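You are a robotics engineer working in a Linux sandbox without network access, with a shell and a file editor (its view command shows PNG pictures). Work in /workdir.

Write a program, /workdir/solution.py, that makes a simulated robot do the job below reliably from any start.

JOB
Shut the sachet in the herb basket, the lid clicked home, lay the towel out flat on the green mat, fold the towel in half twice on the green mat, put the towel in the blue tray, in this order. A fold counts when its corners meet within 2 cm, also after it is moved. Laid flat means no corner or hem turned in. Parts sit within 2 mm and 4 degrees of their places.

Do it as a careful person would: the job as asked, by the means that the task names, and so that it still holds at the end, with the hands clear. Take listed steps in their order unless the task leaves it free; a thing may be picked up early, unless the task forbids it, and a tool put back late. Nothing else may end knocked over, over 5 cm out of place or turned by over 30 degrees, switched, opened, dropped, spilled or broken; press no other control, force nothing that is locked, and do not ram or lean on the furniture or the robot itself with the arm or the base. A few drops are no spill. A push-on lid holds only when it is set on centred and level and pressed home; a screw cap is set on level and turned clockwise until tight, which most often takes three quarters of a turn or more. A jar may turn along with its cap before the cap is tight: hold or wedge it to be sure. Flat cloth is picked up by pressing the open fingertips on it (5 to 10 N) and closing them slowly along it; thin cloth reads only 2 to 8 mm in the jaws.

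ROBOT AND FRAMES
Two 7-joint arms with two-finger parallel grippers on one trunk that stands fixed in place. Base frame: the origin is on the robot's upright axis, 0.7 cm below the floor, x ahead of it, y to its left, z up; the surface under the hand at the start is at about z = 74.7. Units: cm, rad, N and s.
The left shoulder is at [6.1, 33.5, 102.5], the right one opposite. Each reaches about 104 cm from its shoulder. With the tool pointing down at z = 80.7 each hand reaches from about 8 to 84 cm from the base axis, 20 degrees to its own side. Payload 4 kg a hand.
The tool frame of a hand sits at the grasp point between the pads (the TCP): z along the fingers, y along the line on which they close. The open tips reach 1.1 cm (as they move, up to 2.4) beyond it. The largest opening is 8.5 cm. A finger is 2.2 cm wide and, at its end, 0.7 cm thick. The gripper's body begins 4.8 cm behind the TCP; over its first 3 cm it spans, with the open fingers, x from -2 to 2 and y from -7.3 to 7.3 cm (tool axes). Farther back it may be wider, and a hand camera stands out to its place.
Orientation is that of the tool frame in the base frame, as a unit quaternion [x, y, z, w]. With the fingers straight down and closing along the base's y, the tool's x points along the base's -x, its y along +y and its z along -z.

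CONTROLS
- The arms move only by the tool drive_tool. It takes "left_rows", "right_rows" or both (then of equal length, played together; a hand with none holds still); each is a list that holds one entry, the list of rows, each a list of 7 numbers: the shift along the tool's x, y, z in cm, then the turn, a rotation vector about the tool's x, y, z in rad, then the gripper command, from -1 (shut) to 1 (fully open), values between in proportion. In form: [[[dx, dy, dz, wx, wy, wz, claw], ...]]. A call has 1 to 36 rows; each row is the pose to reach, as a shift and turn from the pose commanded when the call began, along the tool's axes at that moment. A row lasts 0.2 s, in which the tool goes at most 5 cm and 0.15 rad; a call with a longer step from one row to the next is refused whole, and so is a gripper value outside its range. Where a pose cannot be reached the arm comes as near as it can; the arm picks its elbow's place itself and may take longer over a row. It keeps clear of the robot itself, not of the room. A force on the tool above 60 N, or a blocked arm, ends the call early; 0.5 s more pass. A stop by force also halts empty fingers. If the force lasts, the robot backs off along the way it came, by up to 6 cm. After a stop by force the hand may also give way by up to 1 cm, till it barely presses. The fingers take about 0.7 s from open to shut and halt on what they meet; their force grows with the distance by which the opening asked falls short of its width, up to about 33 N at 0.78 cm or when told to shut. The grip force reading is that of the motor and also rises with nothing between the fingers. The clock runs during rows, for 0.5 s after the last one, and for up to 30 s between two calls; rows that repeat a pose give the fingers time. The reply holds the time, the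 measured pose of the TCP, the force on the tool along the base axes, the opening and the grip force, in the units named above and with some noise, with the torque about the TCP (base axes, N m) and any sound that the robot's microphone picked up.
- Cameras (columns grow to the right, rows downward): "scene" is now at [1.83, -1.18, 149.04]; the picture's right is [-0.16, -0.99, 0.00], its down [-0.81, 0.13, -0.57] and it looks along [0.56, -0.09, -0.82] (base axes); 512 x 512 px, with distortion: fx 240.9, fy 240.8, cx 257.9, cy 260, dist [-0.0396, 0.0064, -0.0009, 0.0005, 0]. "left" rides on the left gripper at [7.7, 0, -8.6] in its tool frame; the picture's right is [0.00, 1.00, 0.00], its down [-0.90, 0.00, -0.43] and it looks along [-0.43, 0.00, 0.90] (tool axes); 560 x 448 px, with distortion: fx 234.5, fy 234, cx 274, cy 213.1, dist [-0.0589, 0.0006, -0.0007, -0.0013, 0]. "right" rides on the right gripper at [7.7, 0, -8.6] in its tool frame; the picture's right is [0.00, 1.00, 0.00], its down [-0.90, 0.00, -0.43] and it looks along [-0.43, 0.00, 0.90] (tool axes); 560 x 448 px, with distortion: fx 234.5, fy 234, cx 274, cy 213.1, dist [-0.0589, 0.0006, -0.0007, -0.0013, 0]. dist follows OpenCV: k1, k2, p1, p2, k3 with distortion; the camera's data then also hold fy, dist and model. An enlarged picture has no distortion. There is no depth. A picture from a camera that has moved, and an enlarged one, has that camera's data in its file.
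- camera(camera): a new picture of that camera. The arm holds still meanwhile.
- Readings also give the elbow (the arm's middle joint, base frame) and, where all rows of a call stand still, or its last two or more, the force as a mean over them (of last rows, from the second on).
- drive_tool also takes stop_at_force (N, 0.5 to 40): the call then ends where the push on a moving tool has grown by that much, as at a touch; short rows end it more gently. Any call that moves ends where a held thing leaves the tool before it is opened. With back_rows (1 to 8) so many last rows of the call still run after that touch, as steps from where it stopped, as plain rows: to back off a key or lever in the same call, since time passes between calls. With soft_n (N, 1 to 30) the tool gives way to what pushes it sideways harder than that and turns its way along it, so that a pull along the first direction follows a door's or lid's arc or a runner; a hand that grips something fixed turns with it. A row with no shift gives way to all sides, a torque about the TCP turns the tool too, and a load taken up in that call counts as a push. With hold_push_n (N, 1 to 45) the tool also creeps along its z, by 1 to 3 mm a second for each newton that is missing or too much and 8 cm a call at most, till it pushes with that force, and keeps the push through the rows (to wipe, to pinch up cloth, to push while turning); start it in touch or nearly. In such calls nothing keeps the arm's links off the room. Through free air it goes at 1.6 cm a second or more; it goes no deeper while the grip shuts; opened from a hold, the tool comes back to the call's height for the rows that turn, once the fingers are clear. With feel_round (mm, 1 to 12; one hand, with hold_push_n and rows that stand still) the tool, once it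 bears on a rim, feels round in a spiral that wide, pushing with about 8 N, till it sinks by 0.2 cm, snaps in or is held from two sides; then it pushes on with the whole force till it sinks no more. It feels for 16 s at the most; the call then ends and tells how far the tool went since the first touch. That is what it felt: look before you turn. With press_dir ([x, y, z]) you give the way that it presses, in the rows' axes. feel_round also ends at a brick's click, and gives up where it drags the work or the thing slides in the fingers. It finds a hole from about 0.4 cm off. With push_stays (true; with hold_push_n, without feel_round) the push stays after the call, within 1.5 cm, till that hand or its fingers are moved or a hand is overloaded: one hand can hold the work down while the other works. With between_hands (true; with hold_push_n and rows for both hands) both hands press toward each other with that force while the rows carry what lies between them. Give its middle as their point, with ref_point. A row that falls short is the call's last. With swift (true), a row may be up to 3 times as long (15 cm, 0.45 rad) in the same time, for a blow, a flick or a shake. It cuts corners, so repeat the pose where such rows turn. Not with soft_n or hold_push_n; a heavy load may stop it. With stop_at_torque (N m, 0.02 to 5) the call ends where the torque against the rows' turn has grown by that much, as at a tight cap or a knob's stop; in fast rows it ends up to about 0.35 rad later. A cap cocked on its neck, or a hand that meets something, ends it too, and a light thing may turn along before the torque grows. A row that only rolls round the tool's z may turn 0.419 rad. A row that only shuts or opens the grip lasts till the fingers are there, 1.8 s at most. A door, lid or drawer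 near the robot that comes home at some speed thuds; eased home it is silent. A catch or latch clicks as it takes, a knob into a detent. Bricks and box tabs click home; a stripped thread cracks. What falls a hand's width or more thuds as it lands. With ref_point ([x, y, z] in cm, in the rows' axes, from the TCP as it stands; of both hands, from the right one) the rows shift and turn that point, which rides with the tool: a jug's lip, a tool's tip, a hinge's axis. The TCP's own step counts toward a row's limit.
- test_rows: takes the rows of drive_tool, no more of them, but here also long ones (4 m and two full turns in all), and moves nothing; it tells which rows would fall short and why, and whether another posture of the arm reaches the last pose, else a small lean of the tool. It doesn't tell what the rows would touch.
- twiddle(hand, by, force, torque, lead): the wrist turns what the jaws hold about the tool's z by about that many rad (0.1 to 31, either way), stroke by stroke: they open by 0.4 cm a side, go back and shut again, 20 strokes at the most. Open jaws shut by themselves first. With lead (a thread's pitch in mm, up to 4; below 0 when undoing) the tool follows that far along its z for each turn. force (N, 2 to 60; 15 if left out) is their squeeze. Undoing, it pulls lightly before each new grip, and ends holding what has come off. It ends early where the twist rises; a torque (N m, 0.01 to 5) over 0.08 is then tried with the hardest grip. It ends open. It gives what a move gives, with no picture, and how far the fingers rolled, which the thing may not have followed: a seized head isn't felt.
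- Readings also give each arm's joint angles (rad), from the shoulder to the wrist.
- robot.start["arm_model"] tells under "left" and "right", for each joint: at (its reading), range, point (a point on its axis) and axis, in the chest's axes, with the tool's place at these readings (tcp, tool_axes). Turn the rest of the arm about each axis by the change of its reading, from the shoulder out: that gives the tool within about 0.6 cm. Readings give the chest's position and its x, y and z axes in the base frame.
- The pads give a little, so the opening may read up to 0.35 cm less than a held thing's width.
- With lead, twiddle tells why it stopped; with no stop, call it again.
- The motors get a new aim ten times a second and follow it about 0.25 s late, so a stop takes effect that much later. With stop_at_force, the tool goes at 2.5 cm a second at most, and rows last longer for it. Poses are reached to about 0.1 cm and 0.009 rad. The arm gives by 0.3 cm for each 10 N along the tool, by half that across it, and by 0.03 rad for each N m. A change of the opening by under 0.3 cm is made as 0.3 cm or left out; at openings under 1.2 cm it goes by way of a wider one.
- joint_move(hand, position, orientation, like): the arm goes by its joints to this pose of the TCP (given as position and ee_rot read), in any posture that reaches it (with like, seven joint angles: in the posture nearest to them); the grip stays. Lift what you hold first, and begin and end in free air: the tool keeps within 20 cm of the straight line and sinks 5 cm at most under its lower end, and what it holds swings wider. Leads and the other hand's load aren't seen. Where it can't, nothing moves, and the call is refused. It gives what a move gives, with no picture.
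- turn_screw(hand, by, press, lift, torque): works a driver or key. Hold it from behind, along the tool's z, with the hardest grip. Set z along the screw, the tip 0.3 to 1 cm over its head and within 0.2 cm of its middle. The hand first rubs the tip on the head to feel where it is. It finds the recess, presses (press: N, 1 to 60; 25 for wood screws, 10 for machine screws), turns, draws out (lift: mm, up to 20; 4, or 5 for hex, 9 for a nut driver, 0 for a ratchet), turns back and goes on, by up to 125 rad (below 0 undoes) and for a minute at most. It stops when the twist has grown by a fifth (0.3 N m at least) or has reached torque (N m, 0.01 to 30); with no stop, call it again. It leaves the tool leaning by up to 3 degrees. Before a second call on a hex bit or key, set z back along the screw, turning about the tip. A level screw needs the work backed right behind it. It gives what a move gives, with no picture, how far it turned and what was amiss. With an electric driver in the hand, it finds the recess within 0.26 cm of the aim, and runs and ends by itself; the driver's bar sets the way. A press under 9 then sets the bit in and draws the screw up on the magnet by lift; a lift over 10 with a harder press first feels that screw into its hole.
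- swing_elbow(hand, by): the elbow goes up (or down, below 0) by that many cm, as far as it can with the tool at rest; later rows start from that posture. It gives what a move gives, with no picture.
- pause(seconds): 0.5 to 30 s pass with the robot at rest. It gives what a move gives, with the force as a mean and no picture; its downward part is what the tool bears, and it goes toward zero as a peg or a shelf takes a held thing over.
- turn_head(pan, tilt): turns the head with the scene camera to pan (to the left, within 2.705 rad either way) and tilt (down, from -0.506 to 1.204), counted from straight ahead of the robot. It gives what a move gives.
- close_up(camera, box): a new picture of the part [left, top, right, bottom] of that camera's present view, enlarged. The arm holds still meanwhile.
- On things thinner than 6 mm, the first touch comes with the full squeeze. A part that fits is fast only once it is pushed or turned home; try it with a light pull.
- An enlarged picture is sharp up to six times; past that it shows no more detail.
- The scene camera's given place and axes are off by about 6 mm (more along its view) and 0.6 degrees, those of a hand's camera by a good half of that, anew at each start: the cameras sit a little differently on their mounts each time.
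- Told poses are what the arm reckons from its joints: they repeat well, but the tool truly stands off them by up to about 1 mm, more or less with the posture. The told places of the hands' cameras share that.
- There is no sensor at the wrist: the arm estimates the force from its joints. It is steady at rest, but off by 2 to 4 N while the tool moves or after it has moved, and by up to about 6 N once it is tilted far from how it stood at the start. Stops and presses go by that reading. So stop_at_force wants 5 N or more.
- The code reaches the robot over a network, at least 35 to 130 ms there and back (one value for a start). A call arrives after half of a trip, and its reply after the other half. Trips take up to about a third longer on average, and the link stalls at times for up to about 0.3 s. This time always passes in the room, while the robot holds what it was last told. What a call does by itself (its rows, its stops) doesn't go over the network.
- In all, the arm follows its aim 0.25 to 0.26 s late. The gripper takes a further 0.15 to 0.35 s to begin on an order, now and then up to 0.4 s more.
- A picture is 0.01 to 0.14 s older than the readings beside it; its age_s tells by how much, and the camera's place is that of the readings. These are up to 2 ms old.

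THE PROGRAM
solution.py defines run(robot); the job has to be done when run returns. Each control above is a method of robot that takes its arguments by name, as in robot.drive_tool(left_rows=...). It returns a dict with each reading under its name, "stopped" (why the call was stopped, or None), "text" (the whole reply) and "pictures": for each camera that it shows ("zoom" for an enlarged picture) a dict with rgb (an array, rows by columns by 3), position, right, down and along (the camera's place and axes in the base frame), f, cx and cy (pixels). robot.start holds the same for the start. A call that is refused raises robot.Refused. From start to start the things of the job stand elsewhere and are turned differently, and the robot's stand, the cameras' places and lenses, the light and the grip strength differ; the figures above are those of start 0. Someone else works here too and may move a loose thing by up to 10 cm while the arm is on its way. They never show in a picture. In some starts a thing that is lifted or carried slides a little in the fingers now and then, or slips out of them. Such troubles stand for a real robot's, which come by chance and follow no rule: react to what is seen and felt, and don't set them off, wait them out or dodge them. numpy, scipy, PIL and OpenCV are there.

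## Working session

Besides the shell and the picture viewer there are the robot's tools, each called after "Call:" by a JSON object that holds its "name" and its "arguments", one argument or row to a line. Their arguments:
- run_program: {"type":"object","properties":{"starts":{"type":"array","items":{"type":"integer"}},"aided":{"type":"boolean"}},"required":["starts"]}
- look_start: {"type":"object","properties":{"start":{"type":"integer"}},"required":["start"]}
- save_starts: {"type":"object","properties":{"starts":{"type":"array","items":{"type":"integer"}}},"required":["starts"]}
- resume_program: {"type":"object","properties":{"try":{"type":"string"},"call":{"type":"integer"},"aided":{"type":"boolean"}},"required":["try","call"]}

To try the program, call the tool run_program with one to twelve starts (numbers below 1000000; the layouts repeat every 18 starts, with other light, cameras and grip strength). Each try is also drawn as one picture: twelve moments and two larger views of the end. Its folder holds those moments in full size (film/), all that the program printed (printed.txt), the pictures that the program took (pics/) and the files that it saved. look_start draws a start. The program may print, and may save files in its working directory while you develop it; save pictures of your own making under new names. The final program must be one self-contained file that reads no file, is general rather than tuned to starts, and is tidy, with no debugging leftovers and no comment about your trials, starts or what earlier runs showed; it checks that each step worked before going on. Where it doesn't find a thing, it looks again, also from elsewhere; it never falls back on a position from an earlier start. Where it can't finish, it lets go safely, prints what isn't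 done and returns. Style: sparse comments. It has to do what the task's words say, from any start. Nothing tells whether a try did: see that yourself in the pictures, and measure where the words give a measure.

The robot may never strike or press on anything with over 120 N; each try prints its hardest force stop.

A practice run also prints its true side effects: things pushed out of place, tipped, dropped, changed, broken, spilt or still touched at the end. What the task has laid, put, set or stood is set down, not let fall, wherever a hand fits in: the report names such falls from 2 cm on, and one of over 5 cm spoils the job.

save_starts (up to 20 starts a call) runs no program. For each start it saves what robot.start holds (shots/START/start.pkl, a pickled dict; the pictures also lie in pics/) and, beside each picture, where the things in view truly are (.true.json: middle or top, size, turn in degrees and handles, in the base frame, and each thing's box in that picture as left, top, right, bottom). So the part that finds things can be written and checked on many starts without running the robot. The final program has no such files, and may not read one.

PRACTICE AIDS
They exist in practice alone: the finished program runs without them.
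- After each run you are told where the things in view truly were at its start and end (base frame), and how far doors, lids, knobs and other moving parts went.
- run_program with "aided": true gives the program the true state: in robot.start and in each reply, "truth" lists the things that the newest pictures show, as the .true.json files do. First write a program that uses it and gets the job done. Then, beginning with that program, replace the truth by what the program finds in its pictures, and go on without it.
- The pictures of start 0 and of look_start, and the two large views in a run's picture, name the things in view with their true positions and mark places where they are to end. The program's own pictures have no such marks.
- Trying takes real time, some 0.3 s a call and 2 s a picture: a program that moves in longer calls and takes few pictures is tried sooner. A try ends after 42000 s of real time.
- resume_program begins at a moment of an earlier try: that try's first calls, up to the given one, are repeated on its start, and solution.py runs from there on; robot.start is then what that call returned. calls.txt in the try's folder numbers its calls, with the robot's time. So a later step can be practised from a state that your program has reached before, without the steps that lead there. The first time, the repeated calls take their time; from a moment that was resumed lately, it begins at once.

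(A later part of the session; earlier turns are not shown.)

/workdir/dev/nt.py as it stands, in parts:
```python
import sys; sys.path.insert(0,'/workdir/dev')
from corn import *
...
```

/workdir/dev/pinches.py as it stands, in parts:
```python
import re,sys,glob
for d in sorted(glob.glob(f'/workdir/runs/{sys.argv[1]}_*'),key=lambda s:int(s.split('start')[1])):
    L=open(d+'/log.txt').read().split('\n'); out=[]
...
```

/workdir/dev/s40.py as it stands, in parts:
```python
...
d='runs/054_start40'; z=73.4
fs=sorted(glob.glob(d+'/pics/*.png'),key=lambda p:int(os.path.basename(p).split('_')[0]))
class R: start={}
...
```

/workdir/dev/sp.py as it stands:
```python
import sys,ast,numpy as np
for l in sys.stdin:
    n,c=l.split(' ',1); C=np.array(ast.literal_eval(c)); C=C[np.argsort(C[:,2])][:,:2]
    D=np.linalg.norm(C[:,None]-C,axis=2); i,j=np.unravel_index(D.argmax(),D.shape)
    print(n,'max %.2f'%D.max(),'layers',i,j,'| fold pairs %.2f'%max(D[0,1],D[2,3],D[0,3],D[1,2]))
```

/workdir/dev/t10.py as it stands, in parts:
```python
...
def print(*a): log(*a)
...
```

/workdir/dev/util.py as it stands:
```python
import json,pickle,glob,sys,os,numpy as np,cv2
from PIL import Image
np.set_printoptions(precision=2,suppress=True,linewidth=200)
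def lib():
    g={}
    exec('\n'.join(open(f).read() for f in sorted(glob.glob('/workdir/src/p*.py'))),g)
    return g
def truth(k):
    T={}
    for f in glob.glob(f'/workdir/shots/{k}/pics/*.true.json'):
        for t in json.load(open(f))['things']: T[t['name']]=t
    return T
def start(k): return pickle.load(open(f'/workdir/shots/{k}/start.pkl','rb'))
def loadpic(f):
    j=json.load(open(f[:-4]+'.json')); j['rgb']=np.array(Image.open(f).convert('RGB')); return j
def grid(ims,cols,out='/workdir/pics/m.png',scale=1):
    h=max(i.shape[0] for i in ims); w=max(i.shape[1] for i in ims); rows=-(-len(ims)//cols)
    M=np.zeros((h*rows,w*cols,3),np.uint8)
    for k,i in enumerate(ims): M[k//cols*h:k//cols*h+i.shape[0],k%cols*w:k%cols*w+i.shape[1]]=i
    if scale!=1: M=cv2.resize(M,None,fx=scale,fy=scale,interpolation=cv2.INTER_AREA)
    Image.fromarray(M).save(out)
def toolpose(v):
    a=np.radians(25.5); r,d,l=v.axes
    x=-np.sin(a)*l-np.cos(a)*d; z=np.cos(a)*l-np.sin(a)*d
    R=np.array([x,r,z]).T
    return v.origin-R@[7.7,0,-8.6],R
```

Call:
{"name": "run_program", "arguments": {
  "starts": [112,113,114,115,116,117,118,119,120,121,122,123]
}}

```text
start 112: the program ran to its end; ended at 346 s after 213 calls; force stops 0; side effects: none; picture: runs/074_start112/film.png
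truly, at the start (base frame, cm): herb sachet middle [60.4, -33.5, 75.5], turned -103.0 degrees; basket lid middle [62.0, -25.9, 75.3], turned -103.0 degrees; towel middle [59.0, 21.9, 75.8], its own corners [[70.1, 23.7, 75.8], [65.2, 14.4, 73.8], [65.2, 15.7, 74.4], [53.0, 33.9, 73.8]], 25% lying open; green mat top [71.5, -8.1, 73.5], turned -103.0 degrees; return tray top [47.8, -30.3, 73.9], turned -103.0 degrees; blue tray middle [47.8, -30.3, 75.3], turned -103.0 degrees; herb basket middle [58.9, -40.8, 76.1], turned -103.0 degrees
truly, at the end (base frame, cm): basket lid middle [59.1, -40.9, 78.9], turned -103.0 degrees; towel middle [44.8, -27.7, 75.1], its own corners [[52.2, -35.8, 74.2], [53.5, -34.9, 74.4], [53.5, -36.0, 74.7], [53.0, -36.0, 75.7]], 26% lying open; green mat top [71.5, -8.1, 73.5], turned -103.0 degrees; return tray top [47.8, -30.3, 73.9], turned -103.0 degrees; blue tray middle [47.8, -30.3, 75.3], turned -103.0 degrees; herb basket middle [59.1, -40.9, 76.1], turned -103.0 degrees; knurled nut middle [50.7, -78.8, 82.6], turned -103.0 degrees; pump head middle [49.7, -82.9, 80.3], turned -103.0 degrees

start 113: the program ran to its end; ended at 352 s after 218 calls; force stops 0; side effects: none; picture: runs/074_start113/film.png
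truly, at the start (base frame, cm): herb sachet middle [65.0, -36.1, 75.0], turned -7.0 degrees; basket lid middle [57.3, -35.3, 74.8], turned -7.0 degrees; towel middle [41.6, 4.1, 75.3], its own corners [[51.3, 8.1, 74.0], [48.9, -1.1, 73.3], [48.0, 0.7, 76.0], [35.2, 16.4, 73.6]], 24% lying open; green mat top [70.6, -17.7, 73.0], turned -76.0 degrees; return tray top [63.2, -48.9, 73.4], turned -7.0 degrees; blue tray middle [63.2, -48.9, 74.8], turned -7.0 degrees; herb basket middle [72.4, -36.8, 75.6], turned -7.0 degrees
truly, at the end (base frame, cm): basket lid middle [72.7, -36.8, 78.4], turned -7.0 degrees; towel middle [59.3, -50.3, 74.6], its own corners [[51.1, -58.9, 73.8], [51.2, -57.5, 73.7], [50.7, -58.1, 75.9], [51.0, -58.6, 74.6]], 26% lying open; green mat top [70.6, -17.7, 73.0], turned -76.0 degrees; return tray top [63.2, -48.9, 73.4], turned -7.0 degrees; blue tray middle [63.2, -48.9, 74.8], turned -7.0 degrees

start 114: the program ran to its end; ended at 609 s after 354 calls; force stops 0; side effects: none; picture: runs/074_start114/film.png
truly, at the start (base frame, cm): herb sachet middle [46.9, -44.9, 75.1], turned 144.0 degrees; basket lid middle [53.3, -49.3, 74.9], turned 144.0 degrees; towel middle [44.7, 14.6, 75.3], its own corners [[56.0, 16.6, 73.5], [50.7, 7.1, 73.4], [49.8, 9.5, 76.5], [41.0, 28.4, 73.4]], 27% lying open; green mat top [67.0, -8.7, 73.2], turned -84.0 degrees; return tray top [54.9, -34.6, 73.5], turned 144.0 degrees; blue tray middle [54.9, -34.6, 74.9], turned 144.0 degrees; herb basket middle [40.8, -40.6, 75.7], turned 144.0 degrees
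truly, at the end (base frame, cm): basket lid middle [40.9, -40.7, 78.5], turned 144.0 degrees; towel middle [58.6, -32.4, 74.8], its own corners [[48.2, -36.7, 73.9], [48.8, -37.8, 74.3], [48.1, -37.8, 74.7], [47.8, -37.2, 75.6]], 26% lying open; green mat top [67.0, -8.7, 73.2], turned -84.0 degrees; return tray top [54.9, -34.6, 73.5], turned 144.0 degrees; herb basket middle [40.9, -40.7, 75.7], turned 143.0 degrees; blue tray middle [54.9, -34.6, 74.9], turned 144.0 degrees
the towel's corners don't meet; trying again

start 115: the program ran to its end; ended at 357 s after 202 calls; force stops 0; side effects: none; picture: runs/074_start115/film.png
truly, at the start (base frame, cm): herb sachet middle [67.3, -38.3, 75.9], turned -97.0 degrees; basket lid middle [68.0, -30.5, 75.7], turned -97.0 degrees; towel middle [52.1, 21.5, 76.1], its own corners [[63.2, 23.1, 74.2], [58.0, 14.1, 74.2], [57.4, 16.6, 78.9], [47.1, 34.4, 74.2]], 26% lying open; green mat top [67.0, -8.7, 73.9], turned -85.0 degrees; return tray top [54.4, -36.5, 74.3], turned -97.0 degrees; blue tray middle [54.4, -36.5, 75.7], turned -97.0 degrees; herb basket middle [66.6, -45.7, 76.5], turned -97.0 degrees
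truly, at the end (base frame, cm): basket lid middle [66.8, -45.7, 79.3], turned -96.0 degrees; towel middle [51.7, -34.0, 75.5], its own corners [[59.7, -42.3, 76.6], [60.7, -41.3, 75.6], [60.1, -42.0, 75.1], [59.2, -41.5, 74.6]], 26% lying open; green mat top [67.0, -8.7, 73.9], turned -85.0 degrees; return tray top [54.4, -36.5, 74.3], turned -97.0 degrees; blue tray middle [54.4, -36.5, 75.7], turned -97.0 degrees; herb basket middle [66.8, -45.7, 76.5], turned -96.0 degrees

start 116: the program ran to its end; ended at 361 s after 202 calls; force stops 0; side effects: none; picture: runs/074_start116/film.png
truly, at the start (base frame, cm): herb sachet middle [67.6, -42.3, 76.9], turned -80.0 degrees; basket lid middle [66.0, -34.7, 76.6], turned -80.0 degrees; towel middle [49.1, 15.5, 76.9], its own corners [[60.3, 15.7, 75.6], [55.6, 8.0, 75.2], [52.5, 8.4, 77.6], [45.9, 29.6, 75.1]], 27% lying open; green mat top [67.6, -14.5, 74.9], turned -80.0 degrees; return tray top [54.8, -44.3, 75.3], turned -80.0 degrees; blue tray middle [54.8, -44.3, 76.6], turned -80.0 degrees; herb basket middle [69.2, -49.5, 77.5], turned -80.0 degrees
truly, at the end (base frame, cm): basket lid middle [69.3, -49.6, 80.2], turned -80.0 degrees; towel middle [51.6, -41.4, 76.4], its own corners [[41.7, -35.6, 77.5], [40.7, -35.8, 76.0], [41.9, -35.5, 75.8], [42.3, -36.6, 75.5]], 26% lying open; green mat top [67.6, -14.5, 74.9], turned -80.0 degrees; return tray top [54.8, -44.4, 75.3], turned -80.0 degrees; blue tray middle [54.8, -44.4, 76.6], turned -80.0 degrees

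start 117: the program ran to its end; ended at 445 s after 244 calls; force stops 0; side effects: none; picture: runs/074_start117/film.png
truly, at the start (base frame, cm): herb sachet middle [56.3, -37.8, 75.6], turned -93.0 degrees; basket lid middle [56.5, -30.0, 75.3], turned -93.0 degrees; towel middle [41.2, 14.7, 75.8], its own corners [[52.4, 13.2, 73.9], [46.4, 6.3, 73.9], [44.7, 8.3, 76.1], [40.6, 27.6, 73.9]], 26% lying open; green mat top [62.9, -10.9, 73.6], turned -93.0 degrees; return tray top [43.3, -36.7, 74.0], turned -93.0 degrees; blue tray middle [43.3, -36.7, 75.3], turned -93.0 degrees; herb basket middle [56.0, -45.2, 76.2], turned -93.0 degrees
truly, at the end (base frame, cm): basket lid middle [56.2, -45.4, 78.9], turned -93.0 degrees; towel middle [40.1, -33.7, 75.2], its own corners [[47.6, -42.4, 76.4], [48.7, -41.8, 75.0], [48.5, -41.4, 74.6], [47.5, -41.7, 74.2]], 26% lying open; green mat top [62.9, -10.9, 73.6], turned -93.0 degrees; return tray top [43.3, -36.7, 74.0], turned -93.0 degrees; blue tray middle [43.3, -36.7, 75.3], turned -93.0 degrees; herb basket middle [56.2, -45.4, 76.2], turned -93.0 degrees

start 118: the program ran to its end; ended at 450 s after 238 calls; force stops 0; side effects: none; picture: runs/074_start118/film.png
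truly, at the start (base frame, cm): herb sachet middle [68.1, -17.1, 75.6], turned -79.0 degrees; basket lid middle [66.4, -9.5, 75.3], turned -79.0 degrees; towel middle [49.7, 31.7, 75.8], its own corners [[61.1, 35.8, 73.9], [57.0, 25.4, 73.9], [54.9, 27.5, 75.6], [44.2, 45.5, 73.8]], 26% lying open; green mat top [67.7, 10.6, 73.6], turned -79.0 degrees; return tray top [55.3, -19.4, 74.0], turned -79.0 degrees; blue tray middle [55.3, -19.4, 75.3], turned -79.0 degrees; herb basket middle [69.8, -24.3, 76.2], turned -79.0 degrees
truly, at the end (base frame, cm): basket lid middle [70.1, -24.2, 78.9], turned -79.0 degrees; towel middle [52.5, -16.4, 75.2], its own corners [[42.3, -12.0, 74.2], [41.5, -12.5, 74.6], [41.5, -11.6, 75.2], [42.0, -11.6, 75.8]], 26% lying open; green mat top [67.7, 10.6, 73.6], turned -79.0 degrees; return tray top [55.3, -19.4, 74.0], turned -79.0 degrees

start 119: the program ran to its end; ended at 595 s after 315 calls; force stops 0; side effects: none; picture: runs/074_start119/film.png
truly, at the start (base frame, cm): herb sachet middle [51.7, -45.1, 76.9], turned -167.0 degrees; basket lid middle [59.3, -43.2, 76.6], turned -167.0 degrees; towel middle [46.3, 14.5, 77.2], its own corners [[56.4, 17.2, 77.1], [52.5, 8.0, 75.2], [53.3, 10.6, 76.0], [37.1, 27.1, 75.2]], 24% lying open; green mat top [61.7, -6.3, 74.9], turned -86.0 degrees; return tray top [49.1, -32.3, 75.3], turned -167.0 degrees; blue tray middle [49.1, -32.3, 76.6], turned -167.0 degrees; herb basket middle [44.5, -46.9, 77.5], turned -167.0 degrees
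truly, at the end (base frame, cm): basket lid middle [44.9, -47.1, 80.2], turned -167.0 degrees; towel middle [49.9, -27.8, 76.5], its own corners [[45.1, -38.1, 75.6], [46.4, -38.8, 75.9], [46.4, -38.8, 76.5], [45.5, -38.5, 77.1]], 26% lying open; green mat top [61.7, -6.3, 74.9], turned -86.0 degrees; return tray top [49.1, -32.3, 75.3], turned -167.0 degrees; herb basket middle [44.9, -47.1, 77.5], turned -165.0 degrees; blue tray middle [49.1, -32.3, 76.6], turned -167.0 degrees
the towel isn't folded evenly; trying again
the towel isn't folded evenly; trying again

start 120: the program ran to its end; ended at 765 s after 417 calls; force stops 0; side effects: none; picture: runs/074_start120/film.png
truly, at the start (base frame, cm): herb sachet middle [56.0, -35.4, 76.2], turned -88.0 degrees; basket lid middle [55.5, -27.6, 75.9], turned -88.0 degrees; towel middle [43.5, 17.4, 76.3], its own corners [[55.0, 16.8, 74.5], [48.9, 9.2, 74.5], [47.0, 11.0, 76.5], [42.7, 30.1, 74.4]], 27% lying open; green mat top [60.1, -7.9, 74.2], turned -88.0 degrees; return tray top [43.0, -35.5, 74.6], turned -88.0 degrees; blue tray middle [43.0, -35.5, 75.9], turned -88.0 degrees; herb basket middle [56.5, -42.7, 76.8], turned -88.0 degrees
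truly, at the end (base frame, cm): basket lid middle [56.7, -42.7, 79.5], turned -88.0 degrees; towel middle [40.0, -31.5, 75.7], its own corners [[30.5, -25.7, 77.2], [30.5, -24.7, 75.8], [30.1, -24.8, 75.2], [31.2, -24.8, 74.8]], 26% lying open; green mat top [60.1, -7.9, 74.2], turned -88.0 degrees; return tray top [43.0, -35.5, 74.6], turned -88.0 degrees; blue tray middle [43.0, -35.5, 75.9], turned -88.0 degrees; herb basket middle [56.7, -42.7, 76.8], turned -88.0 degrees
the sachet isn't in the fingers; trying again
the towel didn't stay folded; trying again
the towel isn't in the fingers; trying again

start 121: the program ran to its end; ended at 389 s after 225 calls; force stops 0; side effects: none; picture: runs/074_start121/film.png
truly, at the start (base frame, cm): herb sachet middle [68.4, -33.6, 75.8], turned -80.0 degrees; basket lid middle [66.8, -26.0, 75.5], turned -80.0 degrees; towel middle [50.2, 15.4, 75.9], its own corners [[62.0, 16.5, 74.1], [57.1, 8.3, 74.1], [53.9, 9.2, 75.4], [47.0, 27.8, 74.1]], 28% lying open; green mat top [68.5, -5.8, 73.8], turned -80.0 degrees; return tray top [55.6, -35.6, 74.2], turned -80.0 degrees; blue tray middle [55.6, -35.6, 75.5], turned -80.0 degrees; herb basket middle [69.9, -40.8, 76.4], turned -80.0 degrees
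truly, at the end (base frame, cm): basket lid middle [70.2, -40.9, 79.2], turned -79.0 degrees; towel middle [53.0, -32.6, 75.4], its own corners [[43.0, -27.1, 76.7], [42.5, -26.8, 75.3], [43.0, -27.8, 75.1], [42.9, -27.4, 74.5]], 25% lying open; green mat top [68.5, -5.8, 73.8], turned -80.0 degrees; return tray top [55.6, -35.6, 74.2], turned -80.0 degrees; blue tray middle [55.6, -35.6, 75.5], turned -80.0 degrees

start 122: the program ran to its end; ended at 306 s after 188 calls; force stops 0; side effects: none; picture: runs/074_start122/film.png
truly, at the start (base frame, cm): herb sachet middle [60.2, -30.2, 75.5], turned -85.0 degrees; basket lid middle [59.3, -22.4, 75.2], turned -85.0 degrees; towel middle [38.9, 26.6, 75.7], its own corners [[48.9, 31.5, 76.9], [45.5, 20.4, 73.8], [45.3, 23.4, 75.3], [30.2, 37.5, 73.9]], 26% lying open; green mat top [62.9, -2.5, 73.5], turned -85.0 degrees; return tray top [47.2, -31.0, 73.9], turned -85.0 degrees; blue tray middle [47.2, -31.0, 75.2], turned -85.0 degrees; herb basket middle [61.0, -37.5, 76.1], turned -85.0 degrees
truly, at the end (base frame, cm): basket lid middle [61.2, -37.6, 78.8], turned -85.0 degrees; towel middle [44.5, -27.3, 75.1], its own corners [[34.0, -21.8, 74.6], [35.1, -21.7, 74.2], [34.6, -22.3, 76.2], [34.3, -21.4, 75.2]], 26% lying open; green mat top [62.9, -2.5, 73.5], turned -85.0 degrees; return tray top [47.2, -31.0, 73.9], turned -85.0 degrees; blue tray middle [47.2, -31.0, 75.2], turned -85.0 degrees; herb basket middle [61.2, -37.6, 76.1], turned -85.0 degrees

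start 123: the program ran to its end; ended at 361 s after 215 calls; force stops 0; side effects: none; picture: runs/074_start123/film.png
truly, at the start (base frame, cm): herb sachet middle [35.4, -50.6, 75.8], turned 122.0 degrees; basket lid middle [39.7, -57.1, 75.5], turned 122.0 degrees; towel middle [50.2, 9.6, 75.9], its own corners [[61.2, 8.2, 74.1], [55.7, 1.6, 74.1], [52.6, 2.2, 75.3], [49.3, 23.2, 74.1]], 27% lying open; green mat top [62.4, -17.6, 73.8], turned -92.0 degrees; return tray top [46.6, -44.0, 74.2], turned 122.0 degrees; blue tray middle [46.6, -44.0, 75.5], turned 122.0 degrees; herb basket middle [31.3, -44.4, 76.4], turned 122.0 degrees
truly, at the end (base frame, cm): basket lid middle [31.7, -44.4, 79.1], turned 123.0 degrees; towel middle [50.9, -43.9, 75.3], its own corners [[39.2, -43.1, 75.7], [40.0, -42.9, 76.6], [40.0, -42.6, 74.5], [38.8, -43.1, 75.1]], 26% lying open; green mat top [62.4, -17.6, 73.8], turned -92.0 degrees; return tray top [46.6, -44.0, 74.2], turned 122.0 degrees; herb basket middle [31.7, -44.4, 76.4], turned 121.0 degrees; blue tray middle [46.6, -44.0, 75.5], turned 122.0 degrees
the sachet isn't in the fingers; trying again
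```

```bash
cd /workdir && cmp solution.py runs/074_start112/solution.py && python3 dev/sp.py <<'E'
112 [[52.2, -35.8, 74.2], [53.5, -34.9, 74.4], [53.5, -36.0, 74.7], [53.0, -36.0, 75.7]]
113 [[51.1, -58.9, 73.8], [51.2, -57.5, 73.7], [50.7, -58.1, 75.9], [51.0, -58.6, 74.6]]
114 [[48.2, -36.7, 73.9], [48.8, -37.8, 74.3], [48.1, -37.8, 74.7], [47.8, -37.2, 75.6]]
115 [[59.7, -42.3, 76.6], [60.7, -41.3, 75.6], [60.1, -42.0, 75.1], [59.2, -41.5, 74.6]]
116 [[41.7, -35.6, 77.5], [40.7, -35.8, 76.0], [41.9, -35.5, 75.8], [42.3, -36.6, 75.5]]
117 [[47.6, -42.4, 76.4], [48.7, -41.8, 75.0], [48.5, -41.4, 74.6], [47.5, -41.7, 74.2]]
118 [[42.3, -12.0, 74.2], [41.5, -12.5, 74.6], [41.5, -11.6, 75.2], [42.0, -11.6, 75.8]]
119 [[45.1, -38.1, 75.6], [46.4, -38.8, 75.9], [46.4, -38.8, 76.5], [45.5, -38.5, 77.1]]
120 [[30.5, -25.7, 77.2], [30.5, -24.7, 75.8], [30.1, -24.8, 75.2], [31.2, -24.8, 74.8]]
121 [[43.0, -27.1, 76.7], [42.5, -26.8, 75.3], [43.0, -27.8, 75.1], [42.9, -27.4, 74.5]]
122 [[34.0, -21.8, 74.6], [35.1, -21.7, 74.2], [34.6, -22.3, 76.2], [34.3, -21.4, 75.2]]
123 [[39.2, -43.1, 75.7], [40.0, -42.9, 76.6], [40.0, -42.6, 74.5], [38.8, -43.1, 75.1]]
E
cat > dev/stages.py <<'E'
import sys; sys.path.insert(0,'/workdir/dev')
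from util import *
ims=[]
for d in sorted(glob.glob(f'/workdir/runs/{sys.argv[1]}_*')):
    fs=sorted(glob.glob(d+'/pics/*.png'),key=lambda p:int(os.path.basename(p).split('_')[0]))
    z=[b for a,b in zip(fs,fs[1:]) if 'scene' in a and 'zoom' in b][-4:]
    for f in z:
        im=np.array(Image.open(f).convert('RGB').resize((210,210),Image.LANCZOS)); cv2.putText(im,d.split('start')[1],(2,12),0,0.45,(255,255,255),1); ims.append(im)
grid(ims,8)
E
python3 dev/stages.py 074
```

```text
112 max 1.58 layers 0 1 | fold pairs 1.58
113 max 1.40 layers 0 1 | fold pairs 1.40
114 max 1.25 layers 0 1 | fold pairs 1.25
115 max 1.51 layers 0 2 | fold pairs 1.41
116 max 1.79 layers 0 2 | fold pairs 1.24
117 max 1.35 layers 1 3 | fold pairs 1.25
118 max 1.03 layers 1 3 | fold pairs 0.94
119 max 1.48 layers 0 1 | fold pairs 1.48
120 max 1.14 layers 0 3 | fold pairs 1.14
121 max 1.12 layers 1 2 | fold pairs 1.12
122 max 1.10 layers 0 1 | fold pairs 1.10
123 max 1.30 layers 0 1 | fold pairs 1.30
```

View /workdir/pics/m.png

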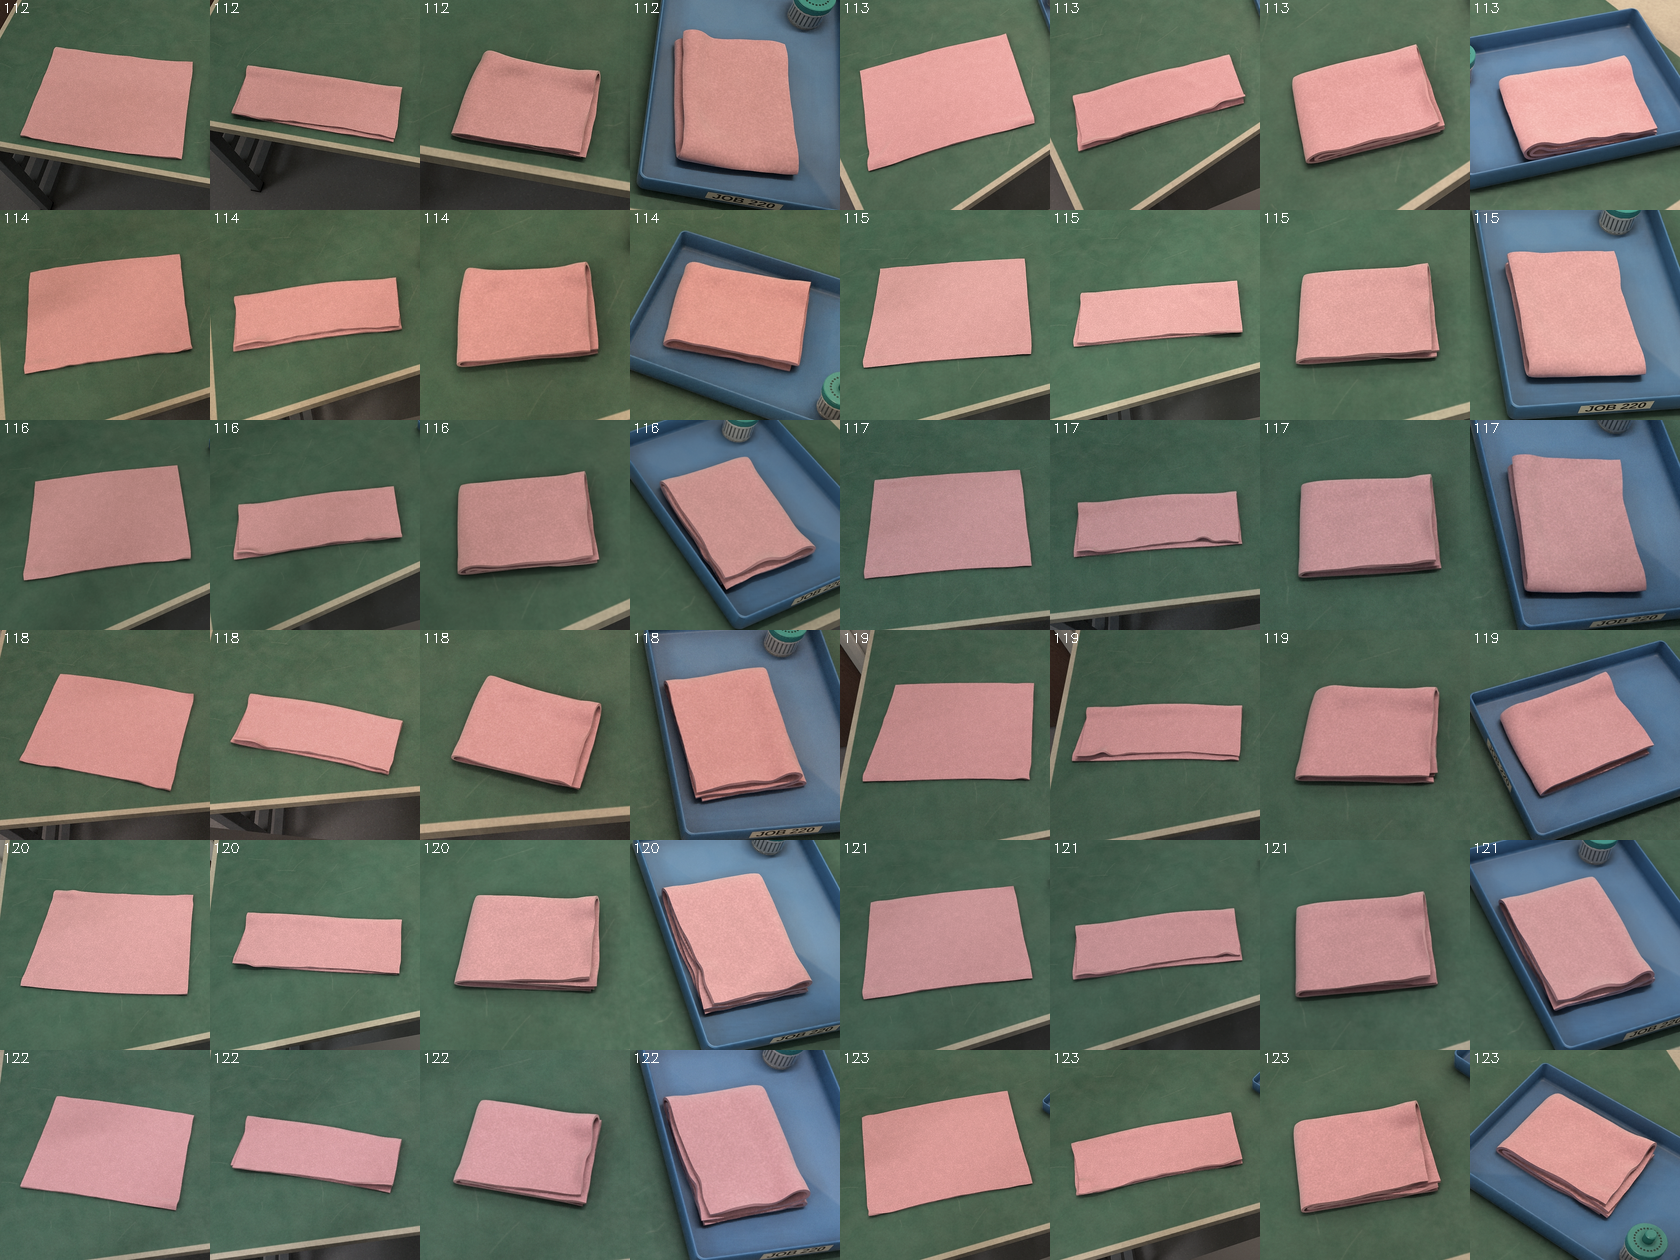

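View /workdir/runs/074_start120/film.png

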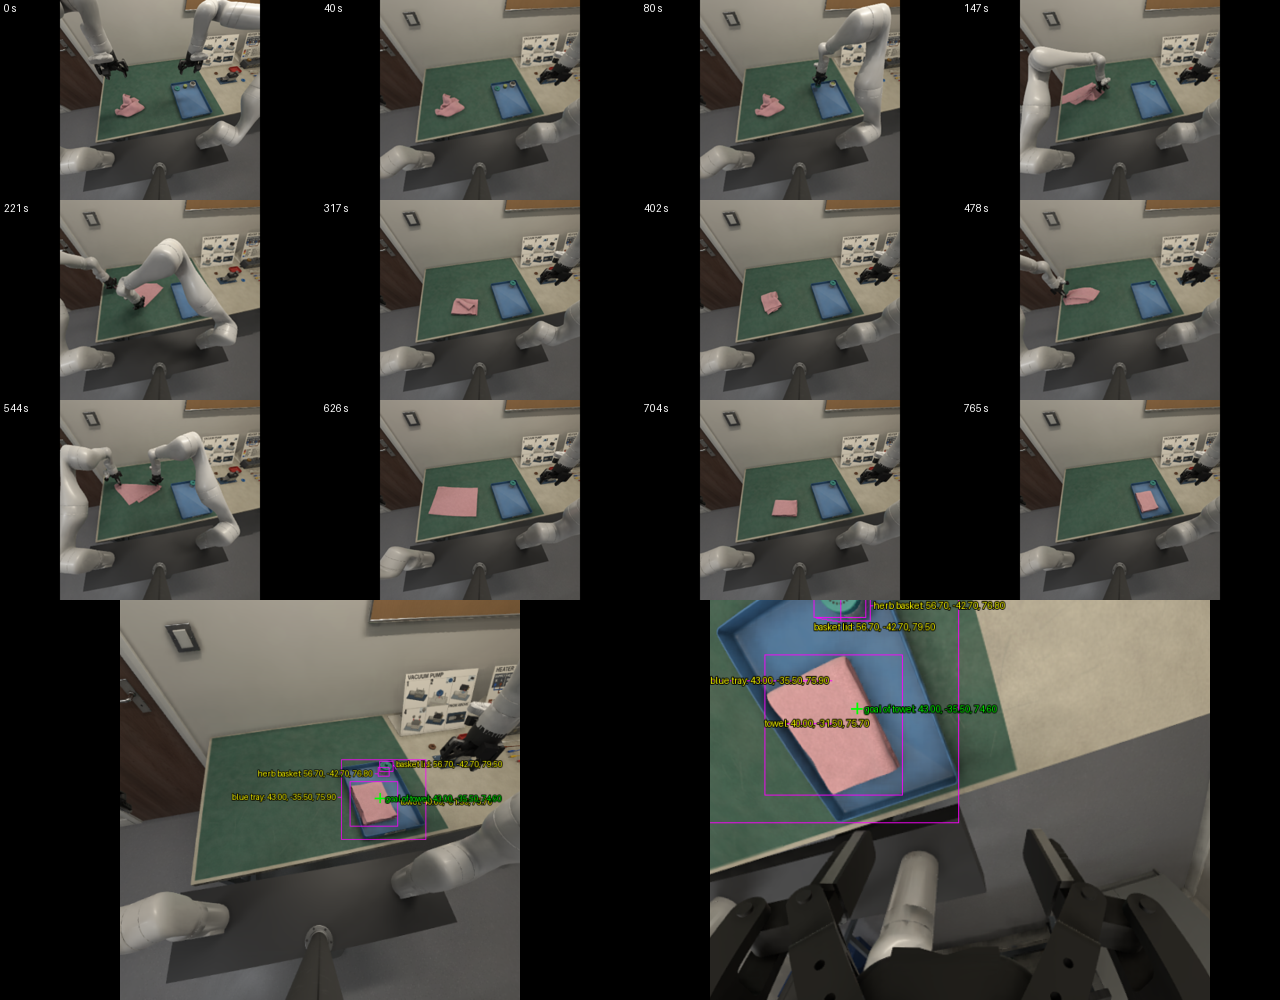

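```bash
cd /workdir && cat > dev/dz2.py <<'E'
import re,glob,sys,ast,numpy as np,collections
G=collections.defaultdict(list); H=collections.defaultdict(list)
for f in sorted(glob.glob('runs/*/log.txt')):
    r=f.split('/')[1]
    if r[:3]<'043': continue
    takes=[];K=None;F2=None;flat=None
    for l in open(f):
        v=[float(x) for x in re.findall(r'-?\d+\.\d*',l)]
        if l.startswith('>> take'): takes.append([(int(a),float(b)) for a,b in re.findall(r':c(\d)\+([\d.]+)',l)])
        if re.match(r'#\d+ camera',l) and '(' in l and K is None: flat=np.array(ast.literal_eval(l[l.index('('):])[0])
        if l.startswith('K '):
            if K: break
            K=ast.literal_eval(l[2:])
        if l.startswith('>> F2') and F2 is None and len(v)>9: F2=v
        if l.startswith('>> T') and F2 and len(v)>9:
            if F2[9]<2.5 and v[9]<2.5:
                n=''.join('dp'[len(t)-1] for t in takes if any(a==K[0] and b<1.5 for a,b in t))
                a,b=flat[1,:2]-flat[0,:2],flat[2,:2]-flat[1,:2]; face=int(np.sign(a[0]*b[1]-a[1]*b[0]))
                G[(r[:3]=='073','d' in n,min(n.count('p'),3))].append((F2[8],v[8])); H[(K[0],face)].append((F2[8],v[8]))
            break
for k in sorted(G): print('wide,dragged,pairs',k,len(G[k]),np.mean(G[k],0).round(2),np.std(G[k],0).round(2))
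for k in sorted(H): print('corner,face',k,len(H[k]),np.mean(H[k],0).round(2),np.std(H[k],0).round(2))
E
python3 dev/dz2.py; grep -n "camera\|close_up" runs/074_start113/calls.txt | tail -24 | tr '\n' ';'; sed -n 172,200p runs/074_start113/calls.txt | tr '\n' ';'
```

```text
160:160 265.6 s camera;161:161 265.6 s close_up;163:163 266.8 s camera;164:164 266.9 s close_up;175:175 293.2 s camera;176:176 293.3 s close_up;177:177 293.4 s camera;179:179 295.6 s camera;181:181 299.7 s camera;188:188 313.4 s camera;189:189 313.5 s close_up;191:191 314.7 s camera;192:192 314.8 s close_up;194:194 315.8 s camera;195:195 315.9 s close_up;197:197 317.7 s camera;207:207 343.2 s camera;208:208 343.3 s close_up;210:210 345.9 s camera;211:211 345.9 s close_up;213:213 347.7 s camera;214:214 347.8 s close_up;216:216 349.0 s camera;217:217 349.1 s close_up;172 287.0 s drive_tool;173 288.6 s drive_tool;174 293.1 s drive_tool;175 293.2 s camera;176 293.3 s close_up;177 293.4 s camera;178 295.6 s drive_tool;179 295.6 s camera;180 299.6 s drive_tool;181 299.7 s camera;182 301.3 s drive_tool;183 302.4 s drive_tool;184 304.7 s drive_tool;185 307.6 s drive_tool;186 308.8 s drive_tool;187 313.3 s drive_tool;188 313.4 s camera;189 313.5 s close_up;190 314.6 s drive_tool;191 314.7 s camera;192 314.8 s close_up;193 315.7 s drive_tool;194 315.8 s camera;195 315.9 s close_up;196 317.7 s drive_tool;197 317.7 s camera;198 319.2 s drive_tool;199 321.7 s drive_tool;200 325.0 s drive_tool;Traceback (most recent call last):
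  File "/workdir/dev/dz2.py", line 19, in <module>
    G[(r[:3]=='073','d' in n,min(n.count('p'),3))].append((F2[8],v[8])); H[(K[0],face)].append((F2[8],v[8]))
                                                                            ~^^^
TypeError: 'NoneType' object is not subscriptable
```

```bash
cd /workdir && sed -i 's/if F2\[9\]<2.5 and/if K and F2[9]<2.5 and/' dev/dz2.py && python3 dev/dz2.py
```

```text
wide,dragged,pairs (False, False, 0) 3 [2.4  2.33] [0.36 0.24]
wide,dragged,pairs (False, False, 1) 21 [2.22 2.1 ] [0.33 0.21]
wide,dragged,pairs (False, False, 2) 13 [2.34 2.04] [0.31 0.24]
wide,dragged,pairs (False, False, 3) 7 [2.34 2.1 ] [0.26 0.26]
wide,dragged,pairs (False, True, 1) 2 [2.1  1.75] [0.2  0.25]
wide,dragged,pairs (False, True, 2) 35 [2.4  2.06] [0.38 0.32]
wide,dragged,pairs (False, True, 3) 19 [2.24 2.04] [0.32 0.26]
wide,dragged,pairs (True, False, 1) 1 [2.2 2.2] [0. 0.]
wide,dragged,pairs (True, False, 2) 2 [2.15 2.  ] [0.25 0.1 ]
wide,dragged,pairs (True, True, 2) 4 [2.17 1.92] [0.13 0.13]
wide,dragged,pairs (True, True, 3) 1 [2.5 2.2] [0. 0.]
corner,face (0, -1) 46 [2.53 2.22] [0.26 0.24]
corner,face (1, 1) 8 [2.1  2.01] [0.2  0.23]
corner,face (2, -1) 43 [2.23 2.  ] [0.23 0.16]
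corner,face (3, 1) 11 [1.83 1.69] [0.32 0.29]
```

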